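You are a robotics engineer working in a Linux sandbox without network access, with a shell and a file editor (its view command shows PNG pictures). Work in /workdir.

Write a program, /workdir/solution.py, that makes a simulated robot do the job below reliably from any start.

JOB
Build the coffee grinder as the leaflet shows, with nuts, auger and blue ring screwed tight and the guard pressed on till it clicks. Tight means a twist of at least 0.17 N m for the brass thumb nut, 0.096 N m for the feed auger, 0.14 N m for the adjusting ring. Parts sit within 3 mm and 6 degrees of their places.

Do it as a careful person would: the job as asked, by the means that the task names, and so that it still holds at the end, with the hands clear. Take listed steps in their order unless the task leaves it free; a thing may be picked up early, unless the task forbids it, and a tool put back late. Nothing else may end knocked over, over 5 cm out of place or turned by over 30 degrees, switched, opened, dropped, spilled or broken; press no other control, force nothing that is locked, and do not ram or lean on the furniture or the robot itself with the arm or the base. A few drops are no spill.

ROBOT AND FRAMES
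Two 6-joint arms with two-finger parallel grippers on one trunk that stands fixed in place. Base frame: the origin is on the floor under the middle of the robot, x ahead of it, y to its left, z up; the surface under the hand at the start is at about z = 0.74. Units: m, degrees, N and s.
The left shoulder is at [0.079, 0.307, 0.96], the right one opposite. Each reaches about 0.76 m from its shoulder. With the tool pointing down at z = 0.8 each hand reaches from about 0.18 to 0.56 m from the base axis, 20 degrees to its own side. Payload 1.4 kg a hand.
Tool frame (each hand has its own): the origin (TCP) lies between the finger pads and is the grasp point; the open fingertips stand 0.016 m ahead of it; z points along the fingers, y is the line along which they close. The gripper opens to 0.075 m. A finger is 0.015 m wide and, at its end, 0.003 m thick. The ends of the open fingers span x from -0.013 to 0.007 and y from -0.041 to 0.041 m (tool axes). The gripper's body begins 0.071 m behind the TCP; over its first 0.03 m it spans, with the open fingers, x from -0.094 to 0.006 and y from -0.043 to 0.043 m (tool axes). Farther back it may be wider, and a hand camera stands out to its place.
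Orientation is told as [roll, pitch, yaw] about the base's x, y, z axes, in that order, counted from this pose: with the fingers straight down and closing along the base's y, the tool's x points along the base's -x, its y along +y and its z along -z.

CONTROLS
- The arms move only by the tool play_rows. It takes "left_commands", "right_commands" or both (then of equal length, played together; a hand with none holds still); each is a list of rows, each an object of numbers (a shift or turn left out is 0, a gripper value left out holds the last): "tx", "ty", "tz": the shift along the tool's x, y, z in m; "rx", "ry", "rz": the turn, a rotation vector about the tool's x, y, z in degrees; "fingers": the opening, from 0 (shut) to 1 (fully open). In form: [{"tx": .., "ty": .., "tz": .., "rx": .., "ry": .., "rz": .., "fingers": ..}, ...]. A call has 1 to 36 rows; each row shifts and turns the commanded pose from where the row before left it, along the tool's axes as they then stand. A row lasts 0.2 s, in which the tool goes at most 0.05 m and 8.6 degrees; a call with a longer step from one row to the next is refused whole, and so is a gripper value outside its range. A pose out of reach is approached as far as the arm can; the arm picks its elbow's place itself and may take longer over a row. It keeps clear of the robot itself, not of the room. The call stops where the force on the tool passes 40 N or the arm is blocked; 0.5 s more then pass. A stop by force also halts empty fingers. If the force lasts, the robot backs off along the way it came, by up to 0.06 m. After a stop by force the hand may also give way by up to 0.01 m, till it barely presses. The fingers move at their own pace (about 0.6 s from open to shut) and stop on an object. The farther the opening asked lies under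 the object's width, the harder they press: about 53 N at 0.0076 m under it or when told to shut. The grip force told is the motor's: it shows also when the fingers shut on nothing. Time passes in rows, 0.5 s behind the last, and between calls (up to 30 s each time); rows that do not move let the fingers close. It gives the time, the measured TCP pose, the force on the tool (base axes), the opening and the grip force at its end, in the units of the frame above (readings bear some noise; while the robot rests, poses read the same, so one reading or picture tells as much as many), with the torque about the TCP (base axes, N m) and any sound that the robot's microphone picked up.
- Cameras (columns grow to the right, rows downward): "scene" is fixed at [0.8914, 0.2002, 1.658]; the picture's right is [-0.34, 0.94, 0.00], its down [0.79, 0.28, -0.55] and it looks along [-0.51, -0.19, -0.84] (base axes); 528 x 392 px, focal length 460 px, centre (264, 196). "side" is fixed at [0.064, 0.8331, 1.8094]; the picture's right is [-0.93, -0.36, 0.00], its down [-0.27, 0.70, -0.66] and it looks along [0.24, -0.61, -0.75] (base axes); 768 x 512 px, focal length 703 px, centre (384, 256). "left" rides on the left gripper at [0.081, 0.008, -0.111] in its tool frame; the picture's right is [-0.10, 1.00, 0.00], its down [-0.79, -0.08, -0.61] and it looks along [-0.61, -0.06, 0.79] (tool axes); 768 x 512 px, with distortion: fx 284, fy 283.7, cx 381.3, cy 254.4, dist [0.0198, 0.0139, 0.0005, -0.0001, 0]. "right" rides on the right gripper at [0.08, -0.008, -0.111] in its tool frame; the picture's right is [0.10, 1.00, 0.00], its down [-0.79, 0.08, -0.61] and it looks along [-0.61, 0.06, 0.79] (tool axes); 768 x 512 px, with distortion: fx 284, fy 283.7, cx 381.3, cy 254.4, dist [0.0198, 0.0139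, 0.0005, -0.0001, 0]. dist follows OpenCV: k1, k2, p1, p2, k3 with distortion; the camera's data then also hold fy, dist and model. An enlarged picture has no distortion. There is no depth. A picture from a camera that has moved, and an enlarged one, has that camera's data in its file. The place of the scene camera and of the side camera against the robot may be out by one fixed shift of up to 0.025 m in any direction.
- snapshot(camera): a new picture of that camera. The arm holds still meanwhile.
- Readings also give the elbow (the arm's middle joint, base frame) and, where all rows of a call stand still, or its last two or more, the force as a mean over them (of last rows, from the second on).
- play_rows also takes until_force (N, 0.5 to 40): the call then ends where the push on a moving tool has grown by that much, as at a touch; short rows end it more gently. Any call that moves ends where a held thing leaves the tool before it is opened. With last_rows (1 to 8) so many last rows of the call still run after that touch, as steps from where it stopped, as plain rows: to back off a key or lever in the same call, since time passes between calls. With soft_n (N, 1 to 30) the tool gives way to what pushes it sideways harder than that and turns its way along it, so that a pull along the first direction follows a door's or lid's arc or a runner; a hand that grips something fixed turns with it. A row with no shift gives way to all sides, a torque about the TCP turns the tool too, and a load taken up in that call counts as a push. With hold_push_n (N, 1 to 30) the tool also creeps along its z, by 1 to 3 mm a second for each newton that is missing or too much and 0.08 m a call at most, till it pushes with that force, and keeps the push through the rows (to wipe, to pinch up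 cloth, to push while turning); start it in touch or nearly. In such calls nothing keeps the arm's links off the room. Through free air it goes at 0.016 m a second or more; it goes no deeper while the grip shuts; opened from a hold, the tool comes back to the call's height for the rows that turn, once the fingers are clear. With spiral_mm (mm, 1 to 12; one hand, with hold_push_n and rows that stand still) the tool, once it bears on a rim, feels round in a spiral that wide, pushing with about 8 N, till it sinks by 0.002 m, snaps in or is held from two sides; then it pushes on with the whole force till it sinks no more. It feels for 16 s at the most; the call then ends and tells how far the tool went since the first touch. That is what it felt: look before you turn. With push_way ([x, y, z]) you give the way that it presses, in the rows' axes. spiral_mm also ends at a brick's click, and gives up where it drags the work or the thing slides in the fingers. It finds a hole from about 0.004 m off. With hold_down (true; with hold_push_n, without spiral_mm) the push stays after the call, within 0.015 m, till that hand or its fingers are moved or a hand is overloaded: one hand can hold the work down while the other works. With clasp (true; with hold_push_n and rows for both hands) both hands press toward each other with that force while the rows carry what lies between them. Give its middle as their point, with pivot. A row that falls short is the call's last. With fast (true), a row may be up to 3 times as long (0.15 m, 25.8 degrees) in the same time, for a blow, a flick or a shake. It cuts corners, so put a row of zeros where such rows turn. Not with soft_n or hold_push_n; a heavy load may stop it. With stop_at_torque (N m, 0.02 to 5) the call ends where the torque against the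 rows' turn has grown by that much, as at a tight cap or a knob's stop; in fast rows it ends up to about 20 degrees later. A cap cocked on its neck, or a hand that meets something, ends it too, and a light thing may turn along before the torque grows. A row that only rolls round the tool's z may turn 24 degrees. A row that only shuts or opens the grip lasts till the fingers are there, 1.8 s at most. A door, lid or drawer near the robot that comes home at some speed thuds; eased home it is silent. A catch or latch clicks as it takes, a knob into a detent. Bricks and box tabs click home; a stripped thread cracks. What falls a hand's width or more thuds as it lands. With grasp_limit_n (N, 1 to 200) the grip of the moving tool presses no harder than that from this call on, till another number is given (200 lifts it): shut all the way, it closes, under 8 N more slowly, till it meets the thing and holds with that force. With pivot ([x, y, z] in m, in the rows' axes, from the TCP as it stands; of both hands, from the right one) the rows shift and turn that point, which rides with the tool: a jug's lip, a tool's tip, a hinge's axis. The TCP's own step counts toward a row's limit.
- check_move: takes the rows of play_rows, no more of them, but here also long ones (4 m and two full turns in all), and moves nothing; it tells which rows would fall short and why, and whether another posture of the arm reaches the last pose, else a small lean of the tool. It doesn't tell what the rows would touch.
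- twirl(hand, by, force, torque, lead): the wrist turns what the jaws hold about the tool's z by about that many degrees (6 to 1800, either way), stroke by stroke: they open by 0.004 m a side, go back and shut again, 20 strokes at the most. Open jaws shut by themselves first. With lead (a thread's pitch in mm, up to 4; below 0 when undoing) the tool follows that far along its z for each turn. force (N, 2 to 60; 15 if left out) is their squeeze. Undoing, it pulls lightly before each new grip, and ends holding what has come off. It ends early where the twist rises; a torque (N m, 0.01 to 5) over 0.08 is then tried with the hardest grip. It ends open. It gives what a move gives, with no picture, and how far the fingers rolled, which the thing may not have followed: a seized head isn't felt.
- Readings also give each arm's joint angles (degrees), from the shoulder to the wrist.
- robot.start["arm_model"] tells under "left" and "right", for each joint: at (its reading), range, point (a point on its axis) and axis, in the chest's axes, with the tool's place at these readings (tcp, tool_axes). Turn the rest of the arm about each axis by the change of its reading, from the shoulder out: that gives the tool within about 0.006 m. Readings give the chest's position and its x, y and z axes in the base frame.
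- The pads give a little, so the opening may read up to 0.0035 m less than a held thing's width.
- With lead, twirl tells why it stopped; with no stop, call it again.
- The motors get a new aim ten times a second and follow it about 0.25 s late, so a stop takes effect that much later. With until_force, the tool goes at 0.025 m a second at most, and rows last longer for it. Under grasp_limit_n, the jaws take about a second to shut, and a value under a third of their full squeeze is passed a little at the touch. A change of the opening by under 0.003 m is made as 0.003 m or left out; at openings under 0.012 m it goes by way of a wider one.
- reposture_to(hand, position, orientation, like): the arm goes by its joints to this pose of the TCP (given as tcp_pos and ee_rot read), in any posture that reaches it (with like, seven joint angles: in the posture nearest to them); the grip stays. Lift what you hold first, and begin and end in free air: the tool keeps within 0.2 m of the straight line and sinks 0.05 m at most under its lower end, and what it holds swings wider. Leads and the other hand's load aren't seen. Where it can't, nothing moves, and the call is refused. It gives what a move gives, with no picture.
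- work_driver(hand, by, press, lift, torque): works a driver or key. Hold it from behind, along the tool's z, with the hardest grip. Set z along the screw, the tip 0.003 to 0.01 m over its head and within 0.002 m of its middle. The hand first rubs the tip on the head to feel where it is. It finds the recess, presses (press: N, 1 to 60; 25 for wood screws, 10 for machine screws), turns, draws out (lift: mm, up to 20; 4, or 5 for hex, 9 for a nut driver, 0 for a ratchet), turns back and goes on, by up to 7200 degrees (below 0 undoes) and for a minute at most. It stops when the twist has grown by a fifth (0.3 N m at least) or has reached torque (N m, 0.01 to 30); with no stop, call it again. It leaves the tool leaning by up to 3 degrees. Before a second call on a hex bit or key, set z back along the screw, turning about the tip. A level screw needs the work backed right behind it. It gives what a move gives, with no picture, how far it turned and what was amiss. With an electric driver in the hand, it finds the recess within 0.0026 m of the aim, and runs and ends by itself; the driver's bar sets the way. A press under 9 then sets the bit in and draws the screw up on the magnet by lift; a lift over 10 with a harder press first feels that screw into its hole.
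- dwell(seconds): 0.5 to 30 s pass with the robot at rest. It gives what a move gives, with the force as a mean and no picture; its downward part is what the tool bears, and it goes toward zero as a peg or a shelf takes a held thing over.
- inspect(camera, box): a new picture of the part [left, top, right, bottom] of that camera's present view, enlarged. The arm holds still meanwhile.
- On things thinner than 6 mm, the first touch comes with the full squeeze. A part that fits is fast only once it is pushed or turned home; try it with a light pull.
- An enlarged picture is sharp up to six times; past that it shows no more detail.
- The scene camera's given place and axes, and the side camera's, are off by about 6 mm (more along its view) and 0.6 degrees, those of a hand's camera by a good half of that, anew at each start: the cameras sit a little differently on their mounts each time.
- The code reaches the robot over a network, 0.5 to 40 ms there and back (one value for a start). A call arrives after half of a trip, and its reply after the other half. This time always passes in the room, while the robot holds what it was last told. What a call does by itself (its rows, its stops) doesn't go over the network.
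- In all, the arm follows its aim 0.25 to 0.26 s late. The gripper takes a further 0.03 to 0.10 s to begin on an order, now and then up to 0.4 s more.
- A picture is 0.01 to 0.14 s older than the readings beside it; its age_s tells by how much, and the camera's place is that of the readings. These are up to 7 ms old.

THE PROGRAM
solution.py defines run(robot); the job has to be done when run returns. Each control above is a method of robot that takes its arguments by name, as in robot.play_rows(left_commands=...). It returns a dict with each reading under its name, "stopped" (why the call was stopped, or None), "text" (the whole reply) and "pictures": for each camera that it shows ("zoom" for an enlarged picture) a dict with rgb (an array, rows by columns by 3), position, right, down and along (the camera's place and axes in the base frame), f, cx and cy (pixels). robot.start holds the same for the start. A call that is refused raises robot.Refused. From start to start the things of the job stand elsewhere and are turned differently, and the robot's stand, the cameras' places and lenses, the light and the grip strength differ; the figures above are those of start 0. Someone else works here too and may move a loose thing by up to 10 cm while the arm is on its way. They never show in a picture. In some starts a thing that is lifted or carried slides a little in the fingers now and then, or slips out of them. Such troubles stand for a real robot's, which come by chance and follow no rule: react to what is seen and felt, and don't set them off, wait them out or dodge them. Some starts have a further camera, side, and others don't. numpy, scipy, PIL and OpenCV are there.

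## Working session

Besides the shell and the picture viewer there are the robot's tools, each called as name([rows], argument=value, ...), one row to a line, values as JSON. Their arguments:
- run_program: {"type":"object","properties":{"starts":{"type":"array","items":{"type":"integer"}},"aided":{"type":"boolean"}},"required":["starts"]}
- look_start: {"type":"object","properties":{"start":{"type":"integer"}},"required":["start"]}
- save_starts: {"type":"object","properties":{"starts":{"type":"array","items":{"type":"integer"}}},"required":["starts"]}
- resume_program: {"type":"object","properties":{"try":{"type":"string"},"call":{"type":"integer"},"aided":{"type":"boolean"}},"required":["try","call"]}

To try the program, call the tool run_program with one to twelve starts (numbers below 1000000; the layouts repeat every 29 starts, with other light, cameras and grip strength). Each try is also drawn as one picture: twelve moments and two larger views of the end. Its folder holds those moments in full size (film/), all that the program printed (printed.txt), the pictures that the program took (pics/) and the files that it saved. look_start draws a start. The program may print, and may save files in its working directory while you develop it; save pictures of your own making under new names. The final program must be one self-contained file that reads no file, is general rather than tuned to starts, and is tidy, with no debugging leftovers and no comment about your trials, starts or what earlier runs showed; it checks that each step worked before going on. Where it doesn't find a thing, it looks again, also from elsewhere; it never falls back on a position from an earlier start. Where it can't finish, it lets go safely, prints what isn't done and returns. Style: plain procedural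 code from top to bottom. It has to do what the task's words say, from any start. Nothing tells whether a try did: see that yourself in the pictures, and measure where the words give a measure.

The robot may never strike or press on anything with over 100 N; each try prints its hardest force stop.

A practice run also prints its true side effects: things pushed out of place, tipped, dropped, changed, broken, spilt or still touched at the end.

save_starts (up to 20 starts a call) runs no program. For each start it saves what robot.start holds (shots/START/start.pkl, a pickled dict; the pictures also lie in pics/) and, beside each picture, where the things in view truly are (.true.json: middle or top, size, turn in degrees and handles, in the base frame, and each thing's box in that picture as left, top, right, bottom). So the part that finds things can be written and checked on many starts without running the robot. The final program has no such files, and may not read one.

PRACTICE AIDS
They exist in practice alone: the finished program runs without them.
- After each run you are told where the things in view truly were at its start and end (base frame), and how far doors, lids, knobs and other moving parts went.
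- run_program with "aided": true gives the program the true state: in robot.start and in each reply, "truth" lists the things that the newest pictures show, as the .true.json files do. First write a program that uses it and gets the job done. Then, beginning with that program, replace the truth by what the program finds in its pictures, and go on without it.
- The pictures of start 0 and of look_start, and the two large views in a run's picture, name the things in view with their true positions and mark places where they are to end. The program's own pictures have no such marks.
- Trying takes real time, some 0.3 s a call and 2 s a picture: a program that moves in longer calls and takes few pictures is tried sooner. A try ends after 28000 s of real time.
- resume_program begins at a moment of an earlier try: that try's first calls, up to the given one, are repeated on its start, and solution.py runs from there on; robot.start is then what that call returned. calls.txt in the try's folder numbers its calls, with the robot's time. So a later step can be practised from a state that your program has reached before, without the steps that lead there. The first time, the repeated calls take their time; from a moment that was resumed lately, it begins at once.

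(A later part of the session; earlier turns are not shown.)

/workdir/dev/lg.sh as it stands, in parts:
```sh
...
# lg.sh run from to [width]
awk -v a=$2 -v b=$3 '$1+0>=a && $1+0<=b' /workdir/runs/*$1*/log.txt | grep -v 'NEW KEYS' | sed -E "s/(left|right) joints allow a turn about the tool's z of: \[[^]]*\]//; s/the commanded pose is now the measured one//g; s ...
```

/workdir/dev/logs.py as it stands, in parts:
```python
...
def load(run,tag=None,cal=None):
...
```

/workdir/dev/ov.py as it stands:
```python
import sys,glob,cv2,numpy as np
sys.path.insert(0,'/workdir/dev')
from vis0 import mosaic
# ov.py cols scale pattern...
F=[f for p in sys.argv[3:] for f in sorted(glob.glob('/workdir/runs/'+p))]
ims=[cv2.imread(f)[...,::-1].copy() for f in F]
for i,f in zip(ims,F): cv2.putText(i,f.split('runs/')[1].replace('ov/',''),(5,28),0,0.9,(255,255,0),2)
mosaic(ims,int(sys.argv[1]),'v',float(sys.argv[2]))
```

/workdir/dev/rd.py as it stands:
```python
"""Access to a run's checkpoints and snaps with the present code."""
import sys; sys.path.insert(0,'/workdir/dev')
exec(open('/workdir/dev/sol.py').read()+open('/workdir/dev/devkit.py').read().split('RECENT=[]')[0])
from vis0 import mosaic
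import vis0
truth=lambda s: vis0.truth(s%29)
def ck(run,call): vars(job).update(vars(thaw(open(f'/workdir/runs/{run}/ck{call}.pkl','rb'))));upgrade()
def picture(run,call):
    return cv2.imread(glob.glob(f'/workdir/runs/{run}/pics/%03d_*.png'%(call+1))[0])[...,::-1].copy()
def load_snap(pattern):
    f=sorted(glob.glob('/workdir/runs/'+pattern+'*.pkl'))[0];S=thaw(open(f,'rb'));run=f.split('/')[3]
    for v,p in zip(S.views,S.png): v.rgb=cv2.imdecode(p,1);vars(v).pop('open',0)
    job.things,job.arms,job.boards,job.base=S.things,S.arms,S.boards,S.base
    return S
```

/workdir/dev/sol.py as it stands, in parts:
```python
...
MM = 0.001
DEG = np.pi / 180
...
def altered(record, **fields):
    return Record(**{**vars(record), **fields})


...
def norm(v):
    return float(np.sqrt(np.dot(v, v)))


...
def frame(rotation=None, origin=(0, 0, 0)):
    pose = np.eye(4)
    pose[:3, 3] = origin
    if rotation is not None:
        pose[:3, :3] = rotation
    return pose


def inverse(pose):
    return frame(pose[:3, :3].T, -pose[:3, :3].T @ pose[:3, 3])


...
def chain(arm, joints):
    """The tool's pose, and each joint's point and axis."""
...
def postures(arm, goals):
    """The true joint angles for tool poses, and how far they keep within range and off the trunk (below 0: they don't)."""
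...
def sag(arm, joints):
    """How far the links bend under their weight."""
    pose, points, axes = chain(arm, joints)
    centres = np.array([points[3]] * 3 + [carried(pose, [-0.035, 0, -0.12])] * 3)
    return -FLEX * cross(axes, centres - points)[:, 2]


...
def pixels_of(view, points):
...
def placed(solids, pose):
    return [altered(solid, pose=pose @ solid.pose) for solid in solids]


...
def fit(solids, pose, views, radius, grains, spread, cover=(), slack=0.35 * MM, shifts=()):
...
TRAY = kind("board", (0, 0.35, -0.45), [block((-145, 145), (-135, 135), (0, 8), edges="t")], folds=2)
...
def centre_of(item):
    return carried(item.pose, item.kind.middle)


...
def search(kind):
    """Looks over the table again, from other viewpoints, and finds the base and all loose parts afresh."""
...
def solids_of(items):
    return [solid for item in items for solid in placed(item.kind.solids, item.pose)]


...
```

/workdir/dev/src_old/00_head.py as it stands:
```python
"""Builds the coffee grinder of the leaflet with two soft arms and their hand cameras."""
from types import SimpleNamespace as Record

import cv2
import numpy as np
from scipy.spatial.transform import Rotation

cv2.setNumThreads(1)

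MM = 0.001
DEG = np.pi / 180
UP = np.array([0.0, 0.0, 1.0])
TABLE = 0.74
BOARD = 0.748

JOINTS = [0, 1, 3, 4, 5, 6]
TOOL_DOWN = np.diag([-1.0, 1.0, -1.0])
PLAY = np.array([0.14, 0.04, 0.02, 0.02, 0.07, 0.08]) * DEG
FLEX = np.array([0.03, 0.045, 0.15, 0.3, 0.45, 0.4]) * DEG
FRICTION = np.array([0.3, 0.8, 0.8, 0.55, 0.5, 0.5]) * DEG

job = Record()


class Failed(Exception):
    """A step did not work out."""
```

View /workdir/pics/v.png

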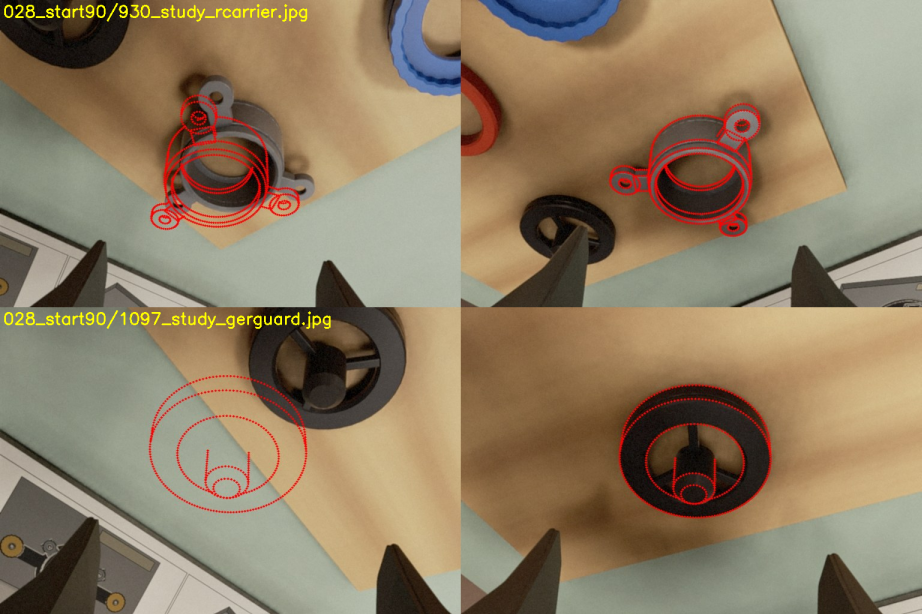

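```bash
cd /workdir; cat > /tmp/t.py <<'E'
import sys,pickle;sys.path.insert(0,'/workdir/dev')
from rd import *
for c,px in (('1097',(545,110)),('930',(385,250))):
    S=load_snap('028_start90/ov/%s_'%c);v=S.views[0];arm=v.arm;k=S.item.kind
    j=v.joints+arm.offset+sag(arm,v.joints)
    print(c,j/DEG,v.f,pixels_of(v,centre_of(S.item)))
    for n in range(6):
        best=[]
        for d in np.arange(-30,30.1,1):
            hand=chain(arm,j+np.eye(6)[n]*d*DEG)[0];w=altered(v,hand=hand,pose=hand@arm.mount)
            best.append((norm(pixels_of(w,centre_of(S.item))-px),d))
        print(n+1,min(best))
E
python3 /tmp/t.py; grep -n '' runs/028_start90/calls.txt | sed -n '925,931p'
```

```text
1097 [ -2.5849  64.5671  38.4162  67.4557  73.9614 -54.4237] 935.8 [379.0035 263.8495]
1 (226.29827423140077, np.float64(0.0))
2 (81.87829737027141, np.float64(-6.0))
3 (14.451633244202359, np.float64(-7.0))
4 (70.64549889843451, np.float64(-8.0))
5 (223.62607338149334, np.float64(-2.0))
6 (191.7790429097902, np.float64(-29.0))
930 [  8.8091  57.6693  48.4845  57.5838  78.424  -34.5166] 708.6 [360.2352 293.8636]
1 (50.37974765326023, np.float64(0.0))
2 (12.229067422432387, np.float64(-2.0))
3 (5.073575444473827, np.float64(-2.0))
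4 (16.069854979709163, np.float64(-3.0))
5 (50.338532110246135, np.float64(-1.0))
6 (47.55140339552855, np.float64(-6.0))
925:925 1417.6 s inspect
926:926 1417.7 s inspect
927:927 1421.3 s play_rows
928:928 1421.4 s inspect
929:929 1424.0 s play_rows
930:930 1424.0 s inspect
931:931 1425.4 s reposture_to
```

```bash
cd /workdir; cat > /tmp/t.py <<'E'
import sys,pickle;sys.path.insert(0,'/workdir/dev')
from rd import *
M=pickle.load(open('/workdir/runs/028_start90/moves.pkl','rb'))
for c,px in (('1097',(545,110)),('930',(385,250))):
    S=load_snap('028_start90/ov/%s_'%c);v=S.views[0];arm=v.arm;k=S.item.kind
    ck_=[i for i in S.things if i.seat is None]
    solids=solids_of(ck_)+[s for b in S.boards for s in placed(TRAY.solids,b.pose)]
    j=v.joints+arm.offset+sag(arm,v.joints)
    hand=chain(arm,j+np.eye(6)[2]*(-7 if c=='1097' else -2)*DEG)[0];w=altered(v,hand=hand,pose=hand@arm.mount)
    T=frame(None,centre_of(S.item));sol=placed(solids,inverse(T))
    f=fit(sol,T,[w],0.15,(4,3,2,1.2,0.7),(10*MM,)*3+(4*DEG,)*3)
    ch=T@inverse(f.pose);true=ch@hand
    print(c,'score',f.score,(postures(arm,true)[0]-j)/DEG)
    m=[m for m in M if m[0]==v.call-1][0];print('   went',(m[4]-m[2][1])/DEG)
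E
python3 /tmp/t.py; sed -n 3,4p runs/028_start90/log.txt | cut -c1-200;  grep -h '^46 .*lag' runs/028_start90/log.txt | cut -c1-200
```

```text
1097 score 0.7115369615113022 [ -0.177    5.0601 -14.7257   6.3966  -0.4819  -0.3182]
   went [ -48.7942   23.3399  -30.2658    8.7645  -31.6193 -106.1148]
930 score 0.5590378855350013 [ 0.8154  0.4354 -1.7369 -0.1969  2.1566  0.6451]
   went [-35.0578  17.61   -30.1753   8.1721 -11.8172 -38.3318]
3 t2 r3   !! None right joints allow a turn about the tool's z of: [160.0, -90.0]
4 t4 r4 NEW KEYS {"left joints allow a turn about the tool's z of": [90.0, -160.0]}
46 t58 r202 right [ 1.89 -0.23 -0.79 -5.69  0.52 -2.53] [ 0.07 -0.82  0.  ] lag [0.23 0.85 0.55 0.33 0.5  0.36 0.24 0.78 0.44 0.43 0.51 0.42]
46 t58 r202 left [-0.93 -0.08 -0.17 -2.47  1.71 -1.12] [-0.1  -1.23  0.  ] lag [0.2  0.9  0.61 0.36 0.38 0.38 0.25 0.82 0.43 0.44 0.45 0.4 ]
```

```bash
cd /workdir; sed -n 1,354p src/42_find.py
```

```text
# ---------------------------------------------------------------- finding things

def thing(kind, pose):
    return Record(kind=kind, pose=pose, seat=None, refused=[], score=0.0)


def parts_of(kind):
    return [item for item in job.things if item.kind is kind]


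def built():
    return [item for item in job.things if item.seat is not None]


def loose():
    return [item for item in job.things if item.seat is None]


def move_base(pose):
    for item in built():
        item.pose = pose @ item.seat


def centre_of(item):
    return carried(item.pose, item.kind.middle)


def extent(kind):
    return np.hypot(kind.radius, kind.height / 2)


def ground_height(points):
    """The height of table and boards under points, with the boards' edges smoothed."""
    flat = np.asarray(points) * [1, 1, 0] + UP * (TABLE + BOARD) / 2
    inside = [np.min(TRAY.solids[0].half[:2] - np.abs(carried(inverse(board.pose), flat)[..., :2]), -1)
              for board in job.boards]
    return TABLE + (BOARD - TABLE) * np.clip(0.5 + np.max(inside + [flat[..., 0] * 0 - 1], 0) / (12 * MM), 0, 1)


def open_pixels(view):
    if not hasattr(view, "open"):
        view.open = 1 - cv2.dilate(hand_shadow(view, view), np.ones((7, 7), np.uint8))
    return view.open


def steepest(views, points, count, values):
    """For each point, what values(view) holds at it in the views that look down on it best."""
    costs, found = [], []
    for view in views:
        pixels, way = pixels_of(view, points), points - view.pose[:3, 3]
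        seen = (sample(open_pixels(view), pixels) > 0) & (way @ view.pose[:3, 2] > 0)
        costs.append(np.where(seen, dot(way, way) / np.abs(way[..., 2]), np.inf).astype(np.float32))
        found.append(sample(values(view), pixels) * seen[..., None])
    return np.take_along_axis(np.array(found), np.argsort(costs, 0)[:count, ..., None], 0)


def views_on(views, point, radius, count):
    """The views that show the surroundings of a point best."""
    ring = point + np.array([level(angle) for angle in np.arange(8) * np.pi / 4] + [UP * 0]) * radius
    costs = []
    for view in views:
        way = point - view.pose[:3, 3]
        seen = np.mean(sample(open_pixels(view), pixels_of(view, ring)[None]) > 0) * (way @ view.pose[:3, 2] > 0)
        costs.append(dot(way, way) / abs(way[2]) / max(seen, 1e-3) ** 2)
    return [views[k] for k in np.argsort(costs)[:count] if costs[k] < 2]


def grid(low, high, step, height):
    x, y = np.meshgrid(np.arange(low[0], high[0], step), np.arange(low[1], high[1], step), indexing="ij")
    return np.dstack([x, y, x * 0 + height])


def tint(rgb):
    """Brightness, and red and blue against green, as logarithms."""
    return cv2.transform(cv2.log(rgb + np.float32(12)), np.array([[0, 1, 0], [1, -1, 0], [0, -1, 1.0]]))


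def map_ground(views):
    """Learns each camera's colour of the table, and finds the table's outline, the two boards and what stands beside them."""
    cells = grid((0.14, -0.62), (0.84, 0.72), 4 * MM, BOARD)
    for arm in job.arms:
        colours = tint(steepest([view for view in views if view.arm is arm], cells, 1, lambda view: view.rgb)[0])
        colours = colours[(colours[..., 0] > 4.3) & (np.abs(cells[..., 1] - arm.side * 0.2) < 0.3)]
        arm.table = np.median(colours[colours[:, 1] < np.percentile(colours[:, 1], 10) + 0.12], 0)
    colours = steepest(views, cells, 1, lambda view: tint(view.rgb) - view.arm.table)[0]
    green = np.float32((np.abs(colours[..., 1]) < 0.1) & (np.abs(colours[..., 2]) < 0.15) & (colours[..., 0] > -1))
    wood = np.float32((colours[..., 1] > 0.12) & (colours[..., 2] < -0.12))
    shape, scores = grid((-0.2, -0.2), (0.2, 0.2), 4 * MM, 0) + [2 * MM, 2 * MM, 0], []
    yaws = np.arange(-30, 31, 2) * DEG
    for yaw in yaws:
        out = np.max(np.abs(shape @ turn(UP * yaw))[..., :2] - TRAY.solids[0].half[:2], -1)
        inner, outer = np.float32((out < 0) & (out > -0.04)), np.float32((out > 0) & (out < 0.025))
        scores.append(cv2.filter2D(wood, -1, inner / inner.sum()) + cv2.filter2D(green, -1, outer / outer.sum()))
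    scores, job.boards = np.array(scores), []
    for _ in range(2):
        k, i, j = np.unravel_index(scores.argmax(), scores.shape)
        scores[:, :, np.abs(cells[0, :, 1] - cells[i, j, 1]) < 0.3] = 0
        pose = frame(turn(UP * yaws[k]), [*cells[i, j, :2], TABLE])
        found = fit(TRAY.solids, pose, views_on(views, pose[:3, 3], 0.12, 6), 0.22, (3, 1.5), LYING_FLAT)
        job.boards.append(thing(TRAY, found.pose))
    job.boards.sort(key=lambda board: board.pose[1, 3])
    bare = cv2.morphologyEx(np.uint8(green + (ground_height(cells) > TABLE) > 0), cv2.MORPH_OPEN, np.ones((4, 4)))
    border = max(cv2.findContours(bare, cv2.RETR_EXTERNAL, cv2.CHAIN_APPROX_SIMPLE)[0], key=cv2.contourArea)
    job.cells, job.table = cells, cv2.fillConvexPoly(0 * bare, cv2.convexHull(border), 1)
    foreign = cv2.morphologyEx(np.uint8((job.table > bare) & ~between_boards(cells)), cv2.MORPH_OPEN, np.ones((11, 11)))
    job.foreign = (foreign > 0) & (beside_boards(cells) > 0.02)
    depth = cv2.distanceTransform(foreign, cv2.DIST_L2, 5) * 4 * MM
    job.clutter = (cells + UP * np.minimum(depth - 5 * MM, 22 * MM)[..., None])[job.foreign]


def looks(view):
    """For each pixel: its tint against the table's, and how much more than plain ground or a straight edge it shows."""
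    xx, xy, yy = cv2.split(cv2.GaussianBlur(slopes_of(view.rgb), (0, 0), 4))
    corners = np.sqrt(np.maximum((xx + yy) / 2 - cv2.magnitude((xx - yy) / 2, xy), 0))
    return np.dstack([tint(view.rgb) - view.arm.table, corners])


def chart(views, low, high):
    """What the pictures agree on, over the ground between two corners."""
    cells = grid(low, high, 3 * MM, 0)
    cells[..., 2] = ground_height(cells)
    values = np.median(steepest(views, cells + UP * 7 * MM, 3, looks), 0)
    return Record(cells=cells, colour=values[..., :3], busy=np.minimum(values[..., 3], 0.04), views=views)


def colour_gap(kind, colour):
    return (((colour - kind.colour) / [0.4, 0.13, 0.17]) ** 2).sum(-1)


def likely_spots(kind, ground, allowed, count):
    blur = np.clip(0.6 * kind.radius, 4 * MM, 25 * MM) / (3 * MM)
    alike = np.float32(np.exp(-0.5 * colour_gap(kind, ground.colour)) * allowed)
    likely = cv2.GaussianBlur(alike, (0, 0), blur) * cv2.GaussianBlur(np.float32(ground.busy * allowed), (0, 0), blur) ** 2
    peaks = (likely == cv2.dilate(likely, np.ones((7, 7)))) & (likely > 0.01 * likely.max())
    return ground.cells[peaks][np.argsort(-likely[peaks])[:count]]


def resting_turns(kind):
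    steps = {0: 1, 1: 40, 3: 12}[kind.folds]
    turns = [turn(UP * k * 2 * np.pi / steps / max(kind.folds, 1)) for k in range(steps)]
    for tilt in kind.tilts:
        steps = int(16 * np.sin(tilt * DEG) ** 0.7) or 1
        turns += [turn(level(k * 2 * np.pi / steps) * tilt * DEG) for k in range(steps)]
    return turns


def rough_outline(kind, eye, spacing):
    """The outline as from about that direction, kept for further use."""
    rise = round(angle_between(eye, UP) / (8 * DEG))
    side = round(heading(eye) / (30 * DEG)) % 12 if kind.folds else 0
    if (rise, side, spacing) not in kind.outlines:
        eye_at = kind.middle + turn(UP * side * 30 * DEG) @ turn([0, rise * 8 * DEG, 0]) @ UP * 0.28
        kind.outlines[rise, side, spacing] = np.array(outline(kind.solids, eye_at, spacing))
    return kind.outlines[rise, side, spacing] @ turn(UP * (0 if kind.folds else -heading(eye)))


def edge_patches(views, centre, radius, grain):
    """Patches that tell, for eight directions, how surely such an edge runs near each pixel."""
    parts = [part for part in (patch(view, centre, radius, grain) for view in views) if part]
    for part in parts:
        maps = []
        for angle in np.arange(8) * np.pi / 8:
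            strength = edge_strength(part.slopes, np.float32(np.cos(angle)), np.float32(np.sin(angle)))
            clear = cv2.dilate(strength ** 2 / (strength ** 2 + 0.03 ** 2), np.ones((2, 2)))
            clear = cv2.GaussianBlur(clear, (0, 0), 0.8) - 0.5 * cv2.GaussianBlur(clear, (0, 0), 5)
            maps.append(np.where(part.free > 0, clear, np.float32(0.05)))
        part.maps, part.grain = np.array(maps), grain
    return parts


def agreement(part, points, ways, moves):
    """How well edges lie on those of a patch, for each of some shifts in pixels."""
    pixels, normals = projected_edges(part, points, ways)
    bins = np.int32(np.rint(np.arctan2(normals[:, 1], normals[:, 0]) / (np.pi / 8))) % 8
    strides = [1, part.free.shape[1]]
    spots = np.int32(np.rint(pixels)) @ strides + bins * part.free.size
    return part.maps.take(spots[:, None] + moves @ strides, mode="clip").mean(0)


def scan(kind, parts, centre, radius):
    """Slides the kind's outline over the ground round centre. Gives (score, pose) for each way that it may lie."""
    if not parts:
        return []
    places = grid(centre - radius, centre + radius + 1e-6, 1.5 * parts[0].grain, 0).reshape(-1, 3)
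    places[:, 2] = ground_height(places)
    places = np.concatenate([places + UP * rise * MM for rise in ((0, 7) if kind in (WASHER, PADDLE, CONE) else (0,))])
    moves = [np.int32(np.rint(pixels_of(part, places + kind.middle) - pixels_of(part, centre + kind.middle)))
             for part in parts]
    found = []
    for rotation in resting_turns(kind):
        origin = -(kind.hull @ rotation[2]).min() * UP - (rotation @ kind.middle) * [1, 1, 0]
        pose, total = frame(rotation, centre + origin), 0
        for part, move in zip(parts, moves):
            eye = carried(inverse(pose), part.pose[:3, 3]) - kind.middle
            points, ways = rough_outline(kind, eye, max(2 * MM, round(kind.radius / 6, 3)))
            total = total + agreement(part, carried(pose, points), ways @ rotation.T, move)
        found.append((total.max() / len(parts), frame(rotation, places[total.argmax()] + origin)))
    return sorted(found, key=lambda pair: -pair[0])


def slid(solids, pose, view, centre, radius, reach, cover=()):
    """The pose shifted across the line of sight to where a picture bears it out best."""
    grain = reach / 12
    for part in edge_patches([view], centre, radius + reach, grain):
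        points, ways = outline(solids, carried(inverse(pose), view.pose[:3, 3]), 4 * grain, placed(cover, inverse(pose)))
        points, ways = carried(pose, points), ways @ pose[:3, :3].T
        seen = sample(part.free, pixels_of(part, points)[None])[0] > 0 if len(points) else []
        if np.any(seen):
            moves = np.mgrid[-12:13, -12:13].reshape(2, -1).T
            move = moves[np.argmax(agreement(part, points[seen], ways[seen], moves) - 2e-4 * dot(moves, moves))]
            depth = (centre - view.pose[:3, 3]) @ view.pose[:3, 2]
            return shifted(pose, view.pose[:3, :2] @ move * depth / part.f)
    return pose


def colour_of(kind, pose, views):
    """A part's brightness, redness and blueness against those of the table."""
    inside = (kind.hull[::3] + kind.hull[::3][::-1] * 0.1) / 1.1
    inside = carried(pose, inside[clearance(kind.solids, inside) < 0])
    colours = []
    for view in views:
        pixels = pixels_of(view, inside)[None]
        colours.append((tint(sample(view.rgb, pixels)) - view.arm.table)[sample(open_pixels(view), pixels) > 0])
    return np.median(np.concatenate(colours + [np.zeros((1, 3))]), 0)


def rating(kind, found, views):
    """How well a fit's edges and colour bear the kind out."""
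    return found.score - min(0.025 * colour_gap(kind, colour_of(kind, found.pose, views)), 0.3)


def best_fit(kind, poses, views, grains, spread, cover=(), slack=0.35 * MM):
    """Fits from each of the poses, a coil also turned, and refines the best at the finest grain."""
    radius = extent(kind) + kind.height / 2
    starts = [pose @ frame(turn(UP * spin)) for pose in poses for spin in kind.spins]
    if len(starts) == 1:
        return fit(kind.solids, starts[0], views, radius, grains, spread, cover, slack)
    best = max((fit(kind.solids, pose, views, radius, grains[:-1], spread, cover, slack) for pose in starts),
               key=lambda guess: guess.score)
    return fit(kind.solids, best.pose, views, radius, grains[-2:], spread, cover, slack, best.shifts)


def refit(kind, pose, views, grains):
    return best_fit(kind, [pose], views, grains, LYING_ANYHOW if kind.tilts else LYING_FLAT)


def guesses(kind, views, spots, count):
    """Fits of the kind near the spots, the best first."""
    reach, scans = min(0.7 * kind.radius, 20 * MM) + 6 * MM, []
    grain = np.clip(kind.radius / 25, 1.2 * MM, 2.4 * MM)
    for spot in spots:
        near = views_on(views, spot, kind.radius, 4)
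        for score, pose in scan(kind, edge_patches(near, spot, reach + extent(kind), grain), spot, reach)[:1]:
            scans.append((rating(kind, Record(score=score, pose=pose), near), pose, near))
    found = []
    for _, pose, near in sorted(scans, key=lambda entry: -entry[0])[:count]:
        found.append(refit(kind, pose, near, (grain / MM, grain / MM / 1.5)))
        found[-1].rating = rating(kind, found[-1], near)
    return sorted(found, key=lambda guess: -guess.rating)


def covered(item, points, margin):
    """Whether the ground at the points lies under a thing or close to it."""
    if item.kind.folds:
        solids = placed(item.kind.solids, item.pose)
        gaps = [clearance(solids, points + UP * rise * MM) for rise in (2, 15, 23)]
        return (np.min(gaps, 0) < margin) | (flat_length(points - item.pose[:3, 3]) < 25 * MM)
    return flat_length(points - centre_of(item)) < item.kind.radius + margin


def beside_boards(points):
    return np.min([np.max(np.abs(carried(inverse(board.pose), points)[..., :2]) - TRAY.solids[0].half[:2], -1)
                   for board in job.boards], 0)


def between_boards(points):
    right, left = [board.pose[:3, 3] for board in job.boards]
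    return (dot(points - right, left - right) > 0) & (dot(points - left, left - right) < 0)


def find_base(views, spots, reach):
    """Finds the base, with what is built on it, round some spots."""
    whole = kind(BASE.name, BASE.colour, [solid for item in built() for solid in placed(item.kind.solids, item.seat)], folds=1)
    scans = []
    for spot in spots:
        scans += scan(whole, edge_patches(views_on(views, spot, 0.06, 4), spot, 0.125 + reach, 3 * MM), spot, reach)[:3]
    found = [fit(whole.solids, frame(pose[:3, :3], [*pose[:2, 3], TABLE]), views_on(views, pose[:3, 3], 0.06, 4), 0.16, (3, 2), LYING_FLAT)
             for _, pose in sorted(scans, key=lambda pair: -pair[0])[:5]]
    if not found:
        raise Failed("the base isn't found")
    move_base(max(found, key=lambda guess: guess.score).pose)
    job.base_lost = False


def find_parts(views, kinds):
    """Looks for the parts that are missing: on and round the boards, and round the places where any were lost."""
    ground = chart(views, (0.16, -0.6), (0.8, 0.68))
    off = np.abs(ground.cells - np.mean([board.pose[:3, 3] for board in job.boards], 0))
    allowed = (beside_boards(ground.cells) < 0.05) | ((off[..., 0] < 0.19) & (off[..., 1] < 0.2))
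    for item in job.things:
        allowed &= ~covered(item, ground.cells, 4 * MM)
    rests = [centre_of(item) for item in job.fittings if item.kind is REST]
    for kind in kinds:
        lost = [centre_of(item) for item in job.lost if item.kind is kind]
        area = np.any([flat_length(ground.cells - centre) < 0.07 * (1 + len(lost)) for centre in lost] + [allowed], 0)
        area &= (job.table > job.foreign)[cell_of(ground.cells)]
        wanted = len(kind.seats) - len(parts_of(kind))
        spots = likely_spots(kind, ground, area, int(np.clip(0.3 / kind.radius, 6, 18)) + 4 * len(lost)) if wanted else []
        found = guesses(kind, views, spots, wanted + 2 + len(lost))
        for guess in found:
            guess.rating -= 0.08 * (kind is SPRING and slant(guess.pose) > 45 * DEG)
            guess.rating -= 0.12 * sum(flat_length(carried(guess.pose, kind.middle) - centre) < 12 * MM for centre in lost + rests)
        for guess in sorted(found, key=lambda guess: -guess.rating):
            item = thing(kind, guess.pose)
            if wanted and not any(covered(other, centre_of(item) * [1, 1, 0] + UP * BOARD, 2 * MM) for other in job.things):
                job.things.append(item)
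                item.rating = guess.rating
                allowed &= ~covered(item, ground.cells, 4 * MM)
                wanted -= 1


def landmarks(item, views):
    """The middle of a thing that lies flat, put at its true height, and the rays on which the pictures show it."""
    kind, radius = item.kind, extent(item.kind) + item.kind.height / 2
    near = [view for view in views_on(views, centre_of(item), kind.radius / 2, 9) if norm(view.pose[:3, 3] - centre_of(item)) < 0.42]
    found = fit(kind.solids, item.pose, near, radius, (1.2, 0.8), LYING_FLAT, slack=0.8 * MM)
    point, sightings = carried(found.pose, kind.middle), []
    for k, shift in found.shifts.items():
        view = near[k]
        part = patch(view, found.pose[:3, 3], radius, 0.7 * MM)
        part.shift = shift
        own = fit_level(kind.solids, found.pose, [part], 0.7 * MM, [1e-6] * 6, slack=2 * MM, windows=(1.5, 1, 1))
        if own.score > 0.4 and own.count > 30:
            ray = (point - view.pose[:3, 3]) @ view.pose[:3, :3] + [*own.shifts[0], 0]
            sightings.append(([other is view for other in views].index(True), unit(ray)))
    foot = TABLE if kind is BASE else ground_height(point) + (7 * MM if kind in (WASHER, PADDLE) else 0)
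    return [(np.array([*point[:2], foot + kind.height / 2]), sightings)] if len(sightings) > 2 else []


def recalibrate(views, pairs):
    """Takes the things found so far as landmarks, and finds them again with the better geometry."""
    marks = [mark for item in job.things if slant(item.pose) < 4 * DEG
             and (item is job.base or beside_boards(centre_of(item)) < 0) for mark in landmarks(item, views)]
    items = job.boards + job.things
    nearest = [views_on(views, centre_of(item), item.kind.radius / 2, 5) for item in items]
    before = [[inverse(view.pose) @ item.pose for view in near] for item, near in zip(items, nearest)]
    calibrate(views, pairs, marks)
    for item, near, poses in zip(items, nearest, before):
        place = np.mean([(view.pose @ pose)[:3, 3] for view, pose in zip(near, poses)], 0)
        if slant(item.pose) < 4 * DEG:
            place[2] = TABLE if item.kind in (BASE, TRAY) else ground_height(place) + 7 * MM * (item.kind in (WASHER, PADDLE))
            item.pose = frame(turn(UP * heading(item.pose[:, 0])), place)
        item.pose = refit(item.kind, frame(item.pose[:3, :3], place), near, (2.5, 1.5, 1)).pose
```

```bash
cd /workdir; n=$(grep -n 'no hand can bring the short' runs/028_start90/log.txt | cut -d: -f1); sed -n "$((n-3)),$((n+45))p" runs/028_start90/log.txt | grep -v 'settle\|held\|sink' | sed -E 's/ t[0-9]+ r[0-9]+ / /; s/  +/ /g' | cut -c1-150 | head -22; rm -f pics/v.png; c=$(sed -n "$((n-1))p" runs/028_start90/log.txt | cut -d' ' -f1); python3 dev/ov.py 2 0.45 $(ls runs/028_start90/ov | sort -n | grep 'study.*jpg' | awk -F_ -v c=$c '$1>=c' | head -4 | sed 's#^#028_start90/ov/#')
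```

```text
747 seated short spring h 0.1 sc 0.48 [0.56 0.58] [-0.1 0.6 0.5] tilt 0.5 spin 0.0 | TRUE [ 0.3 36.2] z 54-68 tilt 0 yaw -40
747 CHECKPOINT short spring cpu 140
751 study short spring 0.45 moved [ 4.6 2. -1.6] at [ 364.1 -162.5 742.3] tilt 94
751 FAILED no hand can bring the short spring to its place @ fetch<fit_part
755 study short spring 0.55 moved [-1.5 1.1 2.1] at [ 362.6 -161.3 744.5] tilt 93
755 take short spring r c5.5 [l18 r0 y-23]->[l14 r0 y-10] stop 0 w10 g[-12. 0. 17.] to [349 125 758]
762 shut F [-1. -0.3 2.3] T [-0.02 0.02 -0.01] open 8.3 grip 41
772 let go at z 8.1 F [1.1 2.4 4.8] T [ 0.04 -0.02 -0.01] open 8.3 grip 40
779 study short spring 0.45 moved [ 2.5 -0.5 0.2] at [358.5 131.6 744.8] tilt 90
779 take short spring l c18.2 [l-25 r0 y69]->[l45 r0 y-1] stop 0 w10 g[11. -0. 19.] to [402 183 769]
786 shut F [-0.1 0.6 2.2] T [ 0.02 0. -0.01] open 8.4 grip 30
795 let go at z 9.5 F [-1.3 0.6 0.9] T [ 0. -0.02 0.01] open 8.4 grip 29
801 study short spring 0.58 moved [-3.8 1.3 0.1] at [411.1 180.9 755.1] tilt 0
801 take short spring l c1.1 [l10 r0 y0]->[l9 r0 y1] stop 0 w10 g[ 2. -0. 20.] to [417 65 815]
808 shut F [ 0.3 -0.4 0.6] T [-0.01 0.04 0.03] open 8.4 grip 33
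821 on pin True [0.5, 1.7, 2.5, 1.1]
821 entered True [-0.6 -0.6 15.9] entry 23.1
824 let go at z 53.5 F [ 0.7 -0.7 3.8] T [-0.02 0.02 0.01] open 8.4 grip 33
828 seated short spring h 0.5 sc 0.63 [0.58 0.57] [-0.4 0.4 0.9] tilt 1.3 spin 0.0 | TRUE [-33.5 -20.7] z 54-68 tilt 180 yaw 28
828 CHECKPOINT short spring cpu 174
832 study short spring 0.59 moved [ 2.8 -0.5 1.9] at [ 368.8 -408.5 745.9] tilt 90
832 take short spring r c18.5 [l-29 r2 y-128]->[l45 r0 y0] stop 0 w10 g[10. 0. 20.] to [ 403 -144 769]
```

View /workdir/pics/v.png

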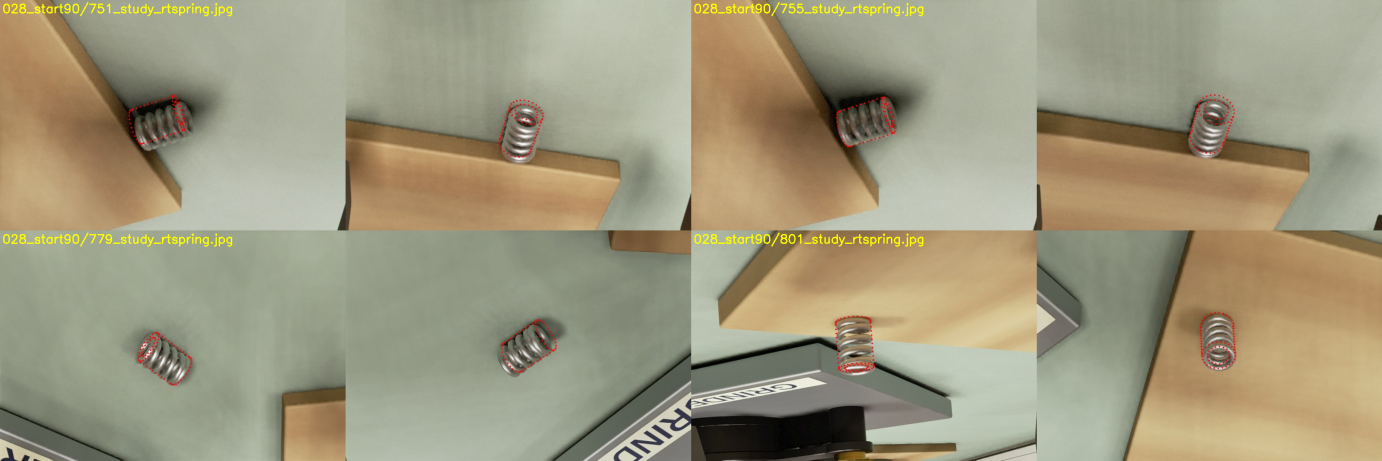

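```bash
cd /workdir; cat > /tmp/t.py <<'E'
import pickle,glob,numpy as np,collections,re
# openings reached right after a release
D=collections.defaultdict(list)
for f in sorted(glob.glob('/workdir/runs/028_start*/moves.pkl')):
    M=pickle.load(open(f,'rb'))
    for a in ('left','right'):
        A=[m for m in M if m[1]==a]
        for k in range(len(A)-3):
            if A[k][8] and not A[k+1][8] and A[k][7]>0.004: D[A[k][8]].append(round(A[k+2][7]*1000,1))
for k,v in D.items(): print(k,sorted(v)[:8],max(v))
H=collections.defaultdict(list)
for f in sorted(glob.glob('/workdir/runs/028_start*/log.txt')):
    L=open(f).read().split('\n')
    for a,b in zip(L,L[1:]):
        m=re.search(r'seated (.*?) h (\S+)',a)
        if m and 'CHECKPOINT' in b: H[m[1]].append(float(m[2]))
for k,v in H.items(): print(k,min(v),max(v))
E
python3 /tmp/t.py; cat dev/ed.py; cat src/00_head.py
```

```text
drive gear [24.6, 24.8, 24.8, 25.0, 25.0, 25.0, 25.0, 25.0] 25.2
grinding chamber [9.9, 26.6, 26.6, 26.6, 26.6, 26.7, 64.0, 64.0] 65.1
brass thumb nut [28.9, 29.0, 29.0, 29.0, 29.0, 29.0, 29.1, 29.1] 30.0
grinder base [12.5, 12.5, 12.6, 12.6, 12.6, 12.6, 12.7, 12.7] 12.9
felt washer [33.2, 34.5, 34.5, 34.7, 34.7, 34.8, 34.9, 35.0] 35.0
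paddle wheel [54.8, 54.8, 54.9, 55.0, 55.2, 55.3, 55.3, 55.3] 55.4
cone burr [38.5, 38.6, 38.8, 38.9, 39.2, 39.3, 39.3, 39.3] 39.4
feed auger [22.9, 23.0, 23.0, 23.1, 23.2, 23.8, 23.8, 23.8] 24.1
short spring [14.4, 14.4, 14.4, 14.5, 14.5, 14.5, 14.5, 14.6] 15.5
ring burr [47.3, 47.4, 47.8, 48.0, 48.0, 48.0, 48.2, 48.3] 48.4
adjusting ring [63.6, 63.8, 63.8, 64.0, 64.0, 64.0, 64.1, 64.4] 64.4
hopper gasket [43.8, 43.9, 44.8, 45.0, 53.9, 54.0, 54.0, 54.2] 54.2
burr carrier [56.8, 56.8, 56.9, 57.0, 57.0, 57.0, 57.0, 57.0] 57.2
finger guard [20.6, 20.6, 20.7, 20.7, 20.7, 20.7, 20.8, 20.9] 21.1
drive gear 0.4 0.6
grinding chamber 0.2 0.7
brass thumb nut -0.2 1.0
felt washer 0.6 1.0
paddle wheel 0.4 0.8
cone burr -0.4 1.1
feed auger -0.2 0.4
short spring -0.1 0.8
burr carrier -0.1 0.5
ring burr -0.7 0.0
adjusting ring -0.2 0.5
hopper gasket -1.0 0.7
finger guard -3.2 -0.7
def sub(p,a,b):
    p='/workdir/'+p;s=open(p).read();assert a in s,(p,a);open(p,'w').write(s.replace(a,b))
def cut(p,a,b,new):
    p='/workdir/'+p;s=open(p).read();i=s.index(a);j=s.index(b,i) if b else len(s);open(p,'w').write(s[:i]+new+s[j:])
def add(p,t): open('/workdir/'+p,'a').write(t)
"""Builds the coffee grinder of the leaflet with two soft arms and their hand cameras."""
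import cv2
import numpy as np
from scipy.spatial.transform import Rotation

cv2.setNumThreads(1)

MM = 0.001
DEG = np.pi / 180
UP = np.array([0.0, 0.0, 1.0])
TABLE = 0.74
BOARD = 0.748

JOINTS = [0, 1, 3, 4, 5, 6]
SQUARE = np.array([0, 0, 90, 90, 90, 0]) * DEG
TOOL_DOWN = np.diag([-1.0, 1.0, -1.0])
OPEN = 75 * MM
TIP = 15.5 * MM

# Per joint: the gears' play, the sag per metre of lever, how far a move down or up ends behind its aim, the least move that
# breaks the friction, how much a move scatters, and the stiffness (N m per radian).
PLAY = np.array([0.14, 0.04, 0.02, 0.02, 0.07, 0.08]) * DEG
FLEX = np.array([0, 2.3, 0, 8.5, 11.5, 15]) * DEG
LAG = np.array([[0.25, 1.05, 0.45, 0.4, 0.42, 0.42], [0.25, 0.8, 0.45, 0.4, 0.42, 0.4]]) * DEG
LEAST = np.array([0.15, 0.4, 0.5, 0.5, 0.3, 0.3]) * DEG
SCATTER = np.array([0.08, 0.25, 0.3, 0.3, 0.15, 0.15]) * DEG
STIFFNESS = np.array([90, 120, 90, 10, 9, 9])

# How far a fit may take a thing: shifts along x, y, z and turns about them.
LYING_FLAT = (8 * MM, 8 * MM, 4 * MM, 0.7 * DEG, 0.7 * DEG, 10 * DEG)
RESTING = (6 * MM, 6 * MM, 1 * MM, 0.4 * DEG, 0.4 * DEG, 15 * DEG)
LYING_ANYHOW = (6 * MM, 6 * MM, 4 * MM, 15 * DEG, 15 * DEG, 15 * DEG)


class Record:
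    def __init__(self, **fields):
        vars(self).update(fields)


class Failed(Exception):
    """A step did not work out."""


def altered(record, **fields):
    return Record(**{**vars(record), **fields})


job = Record()
```

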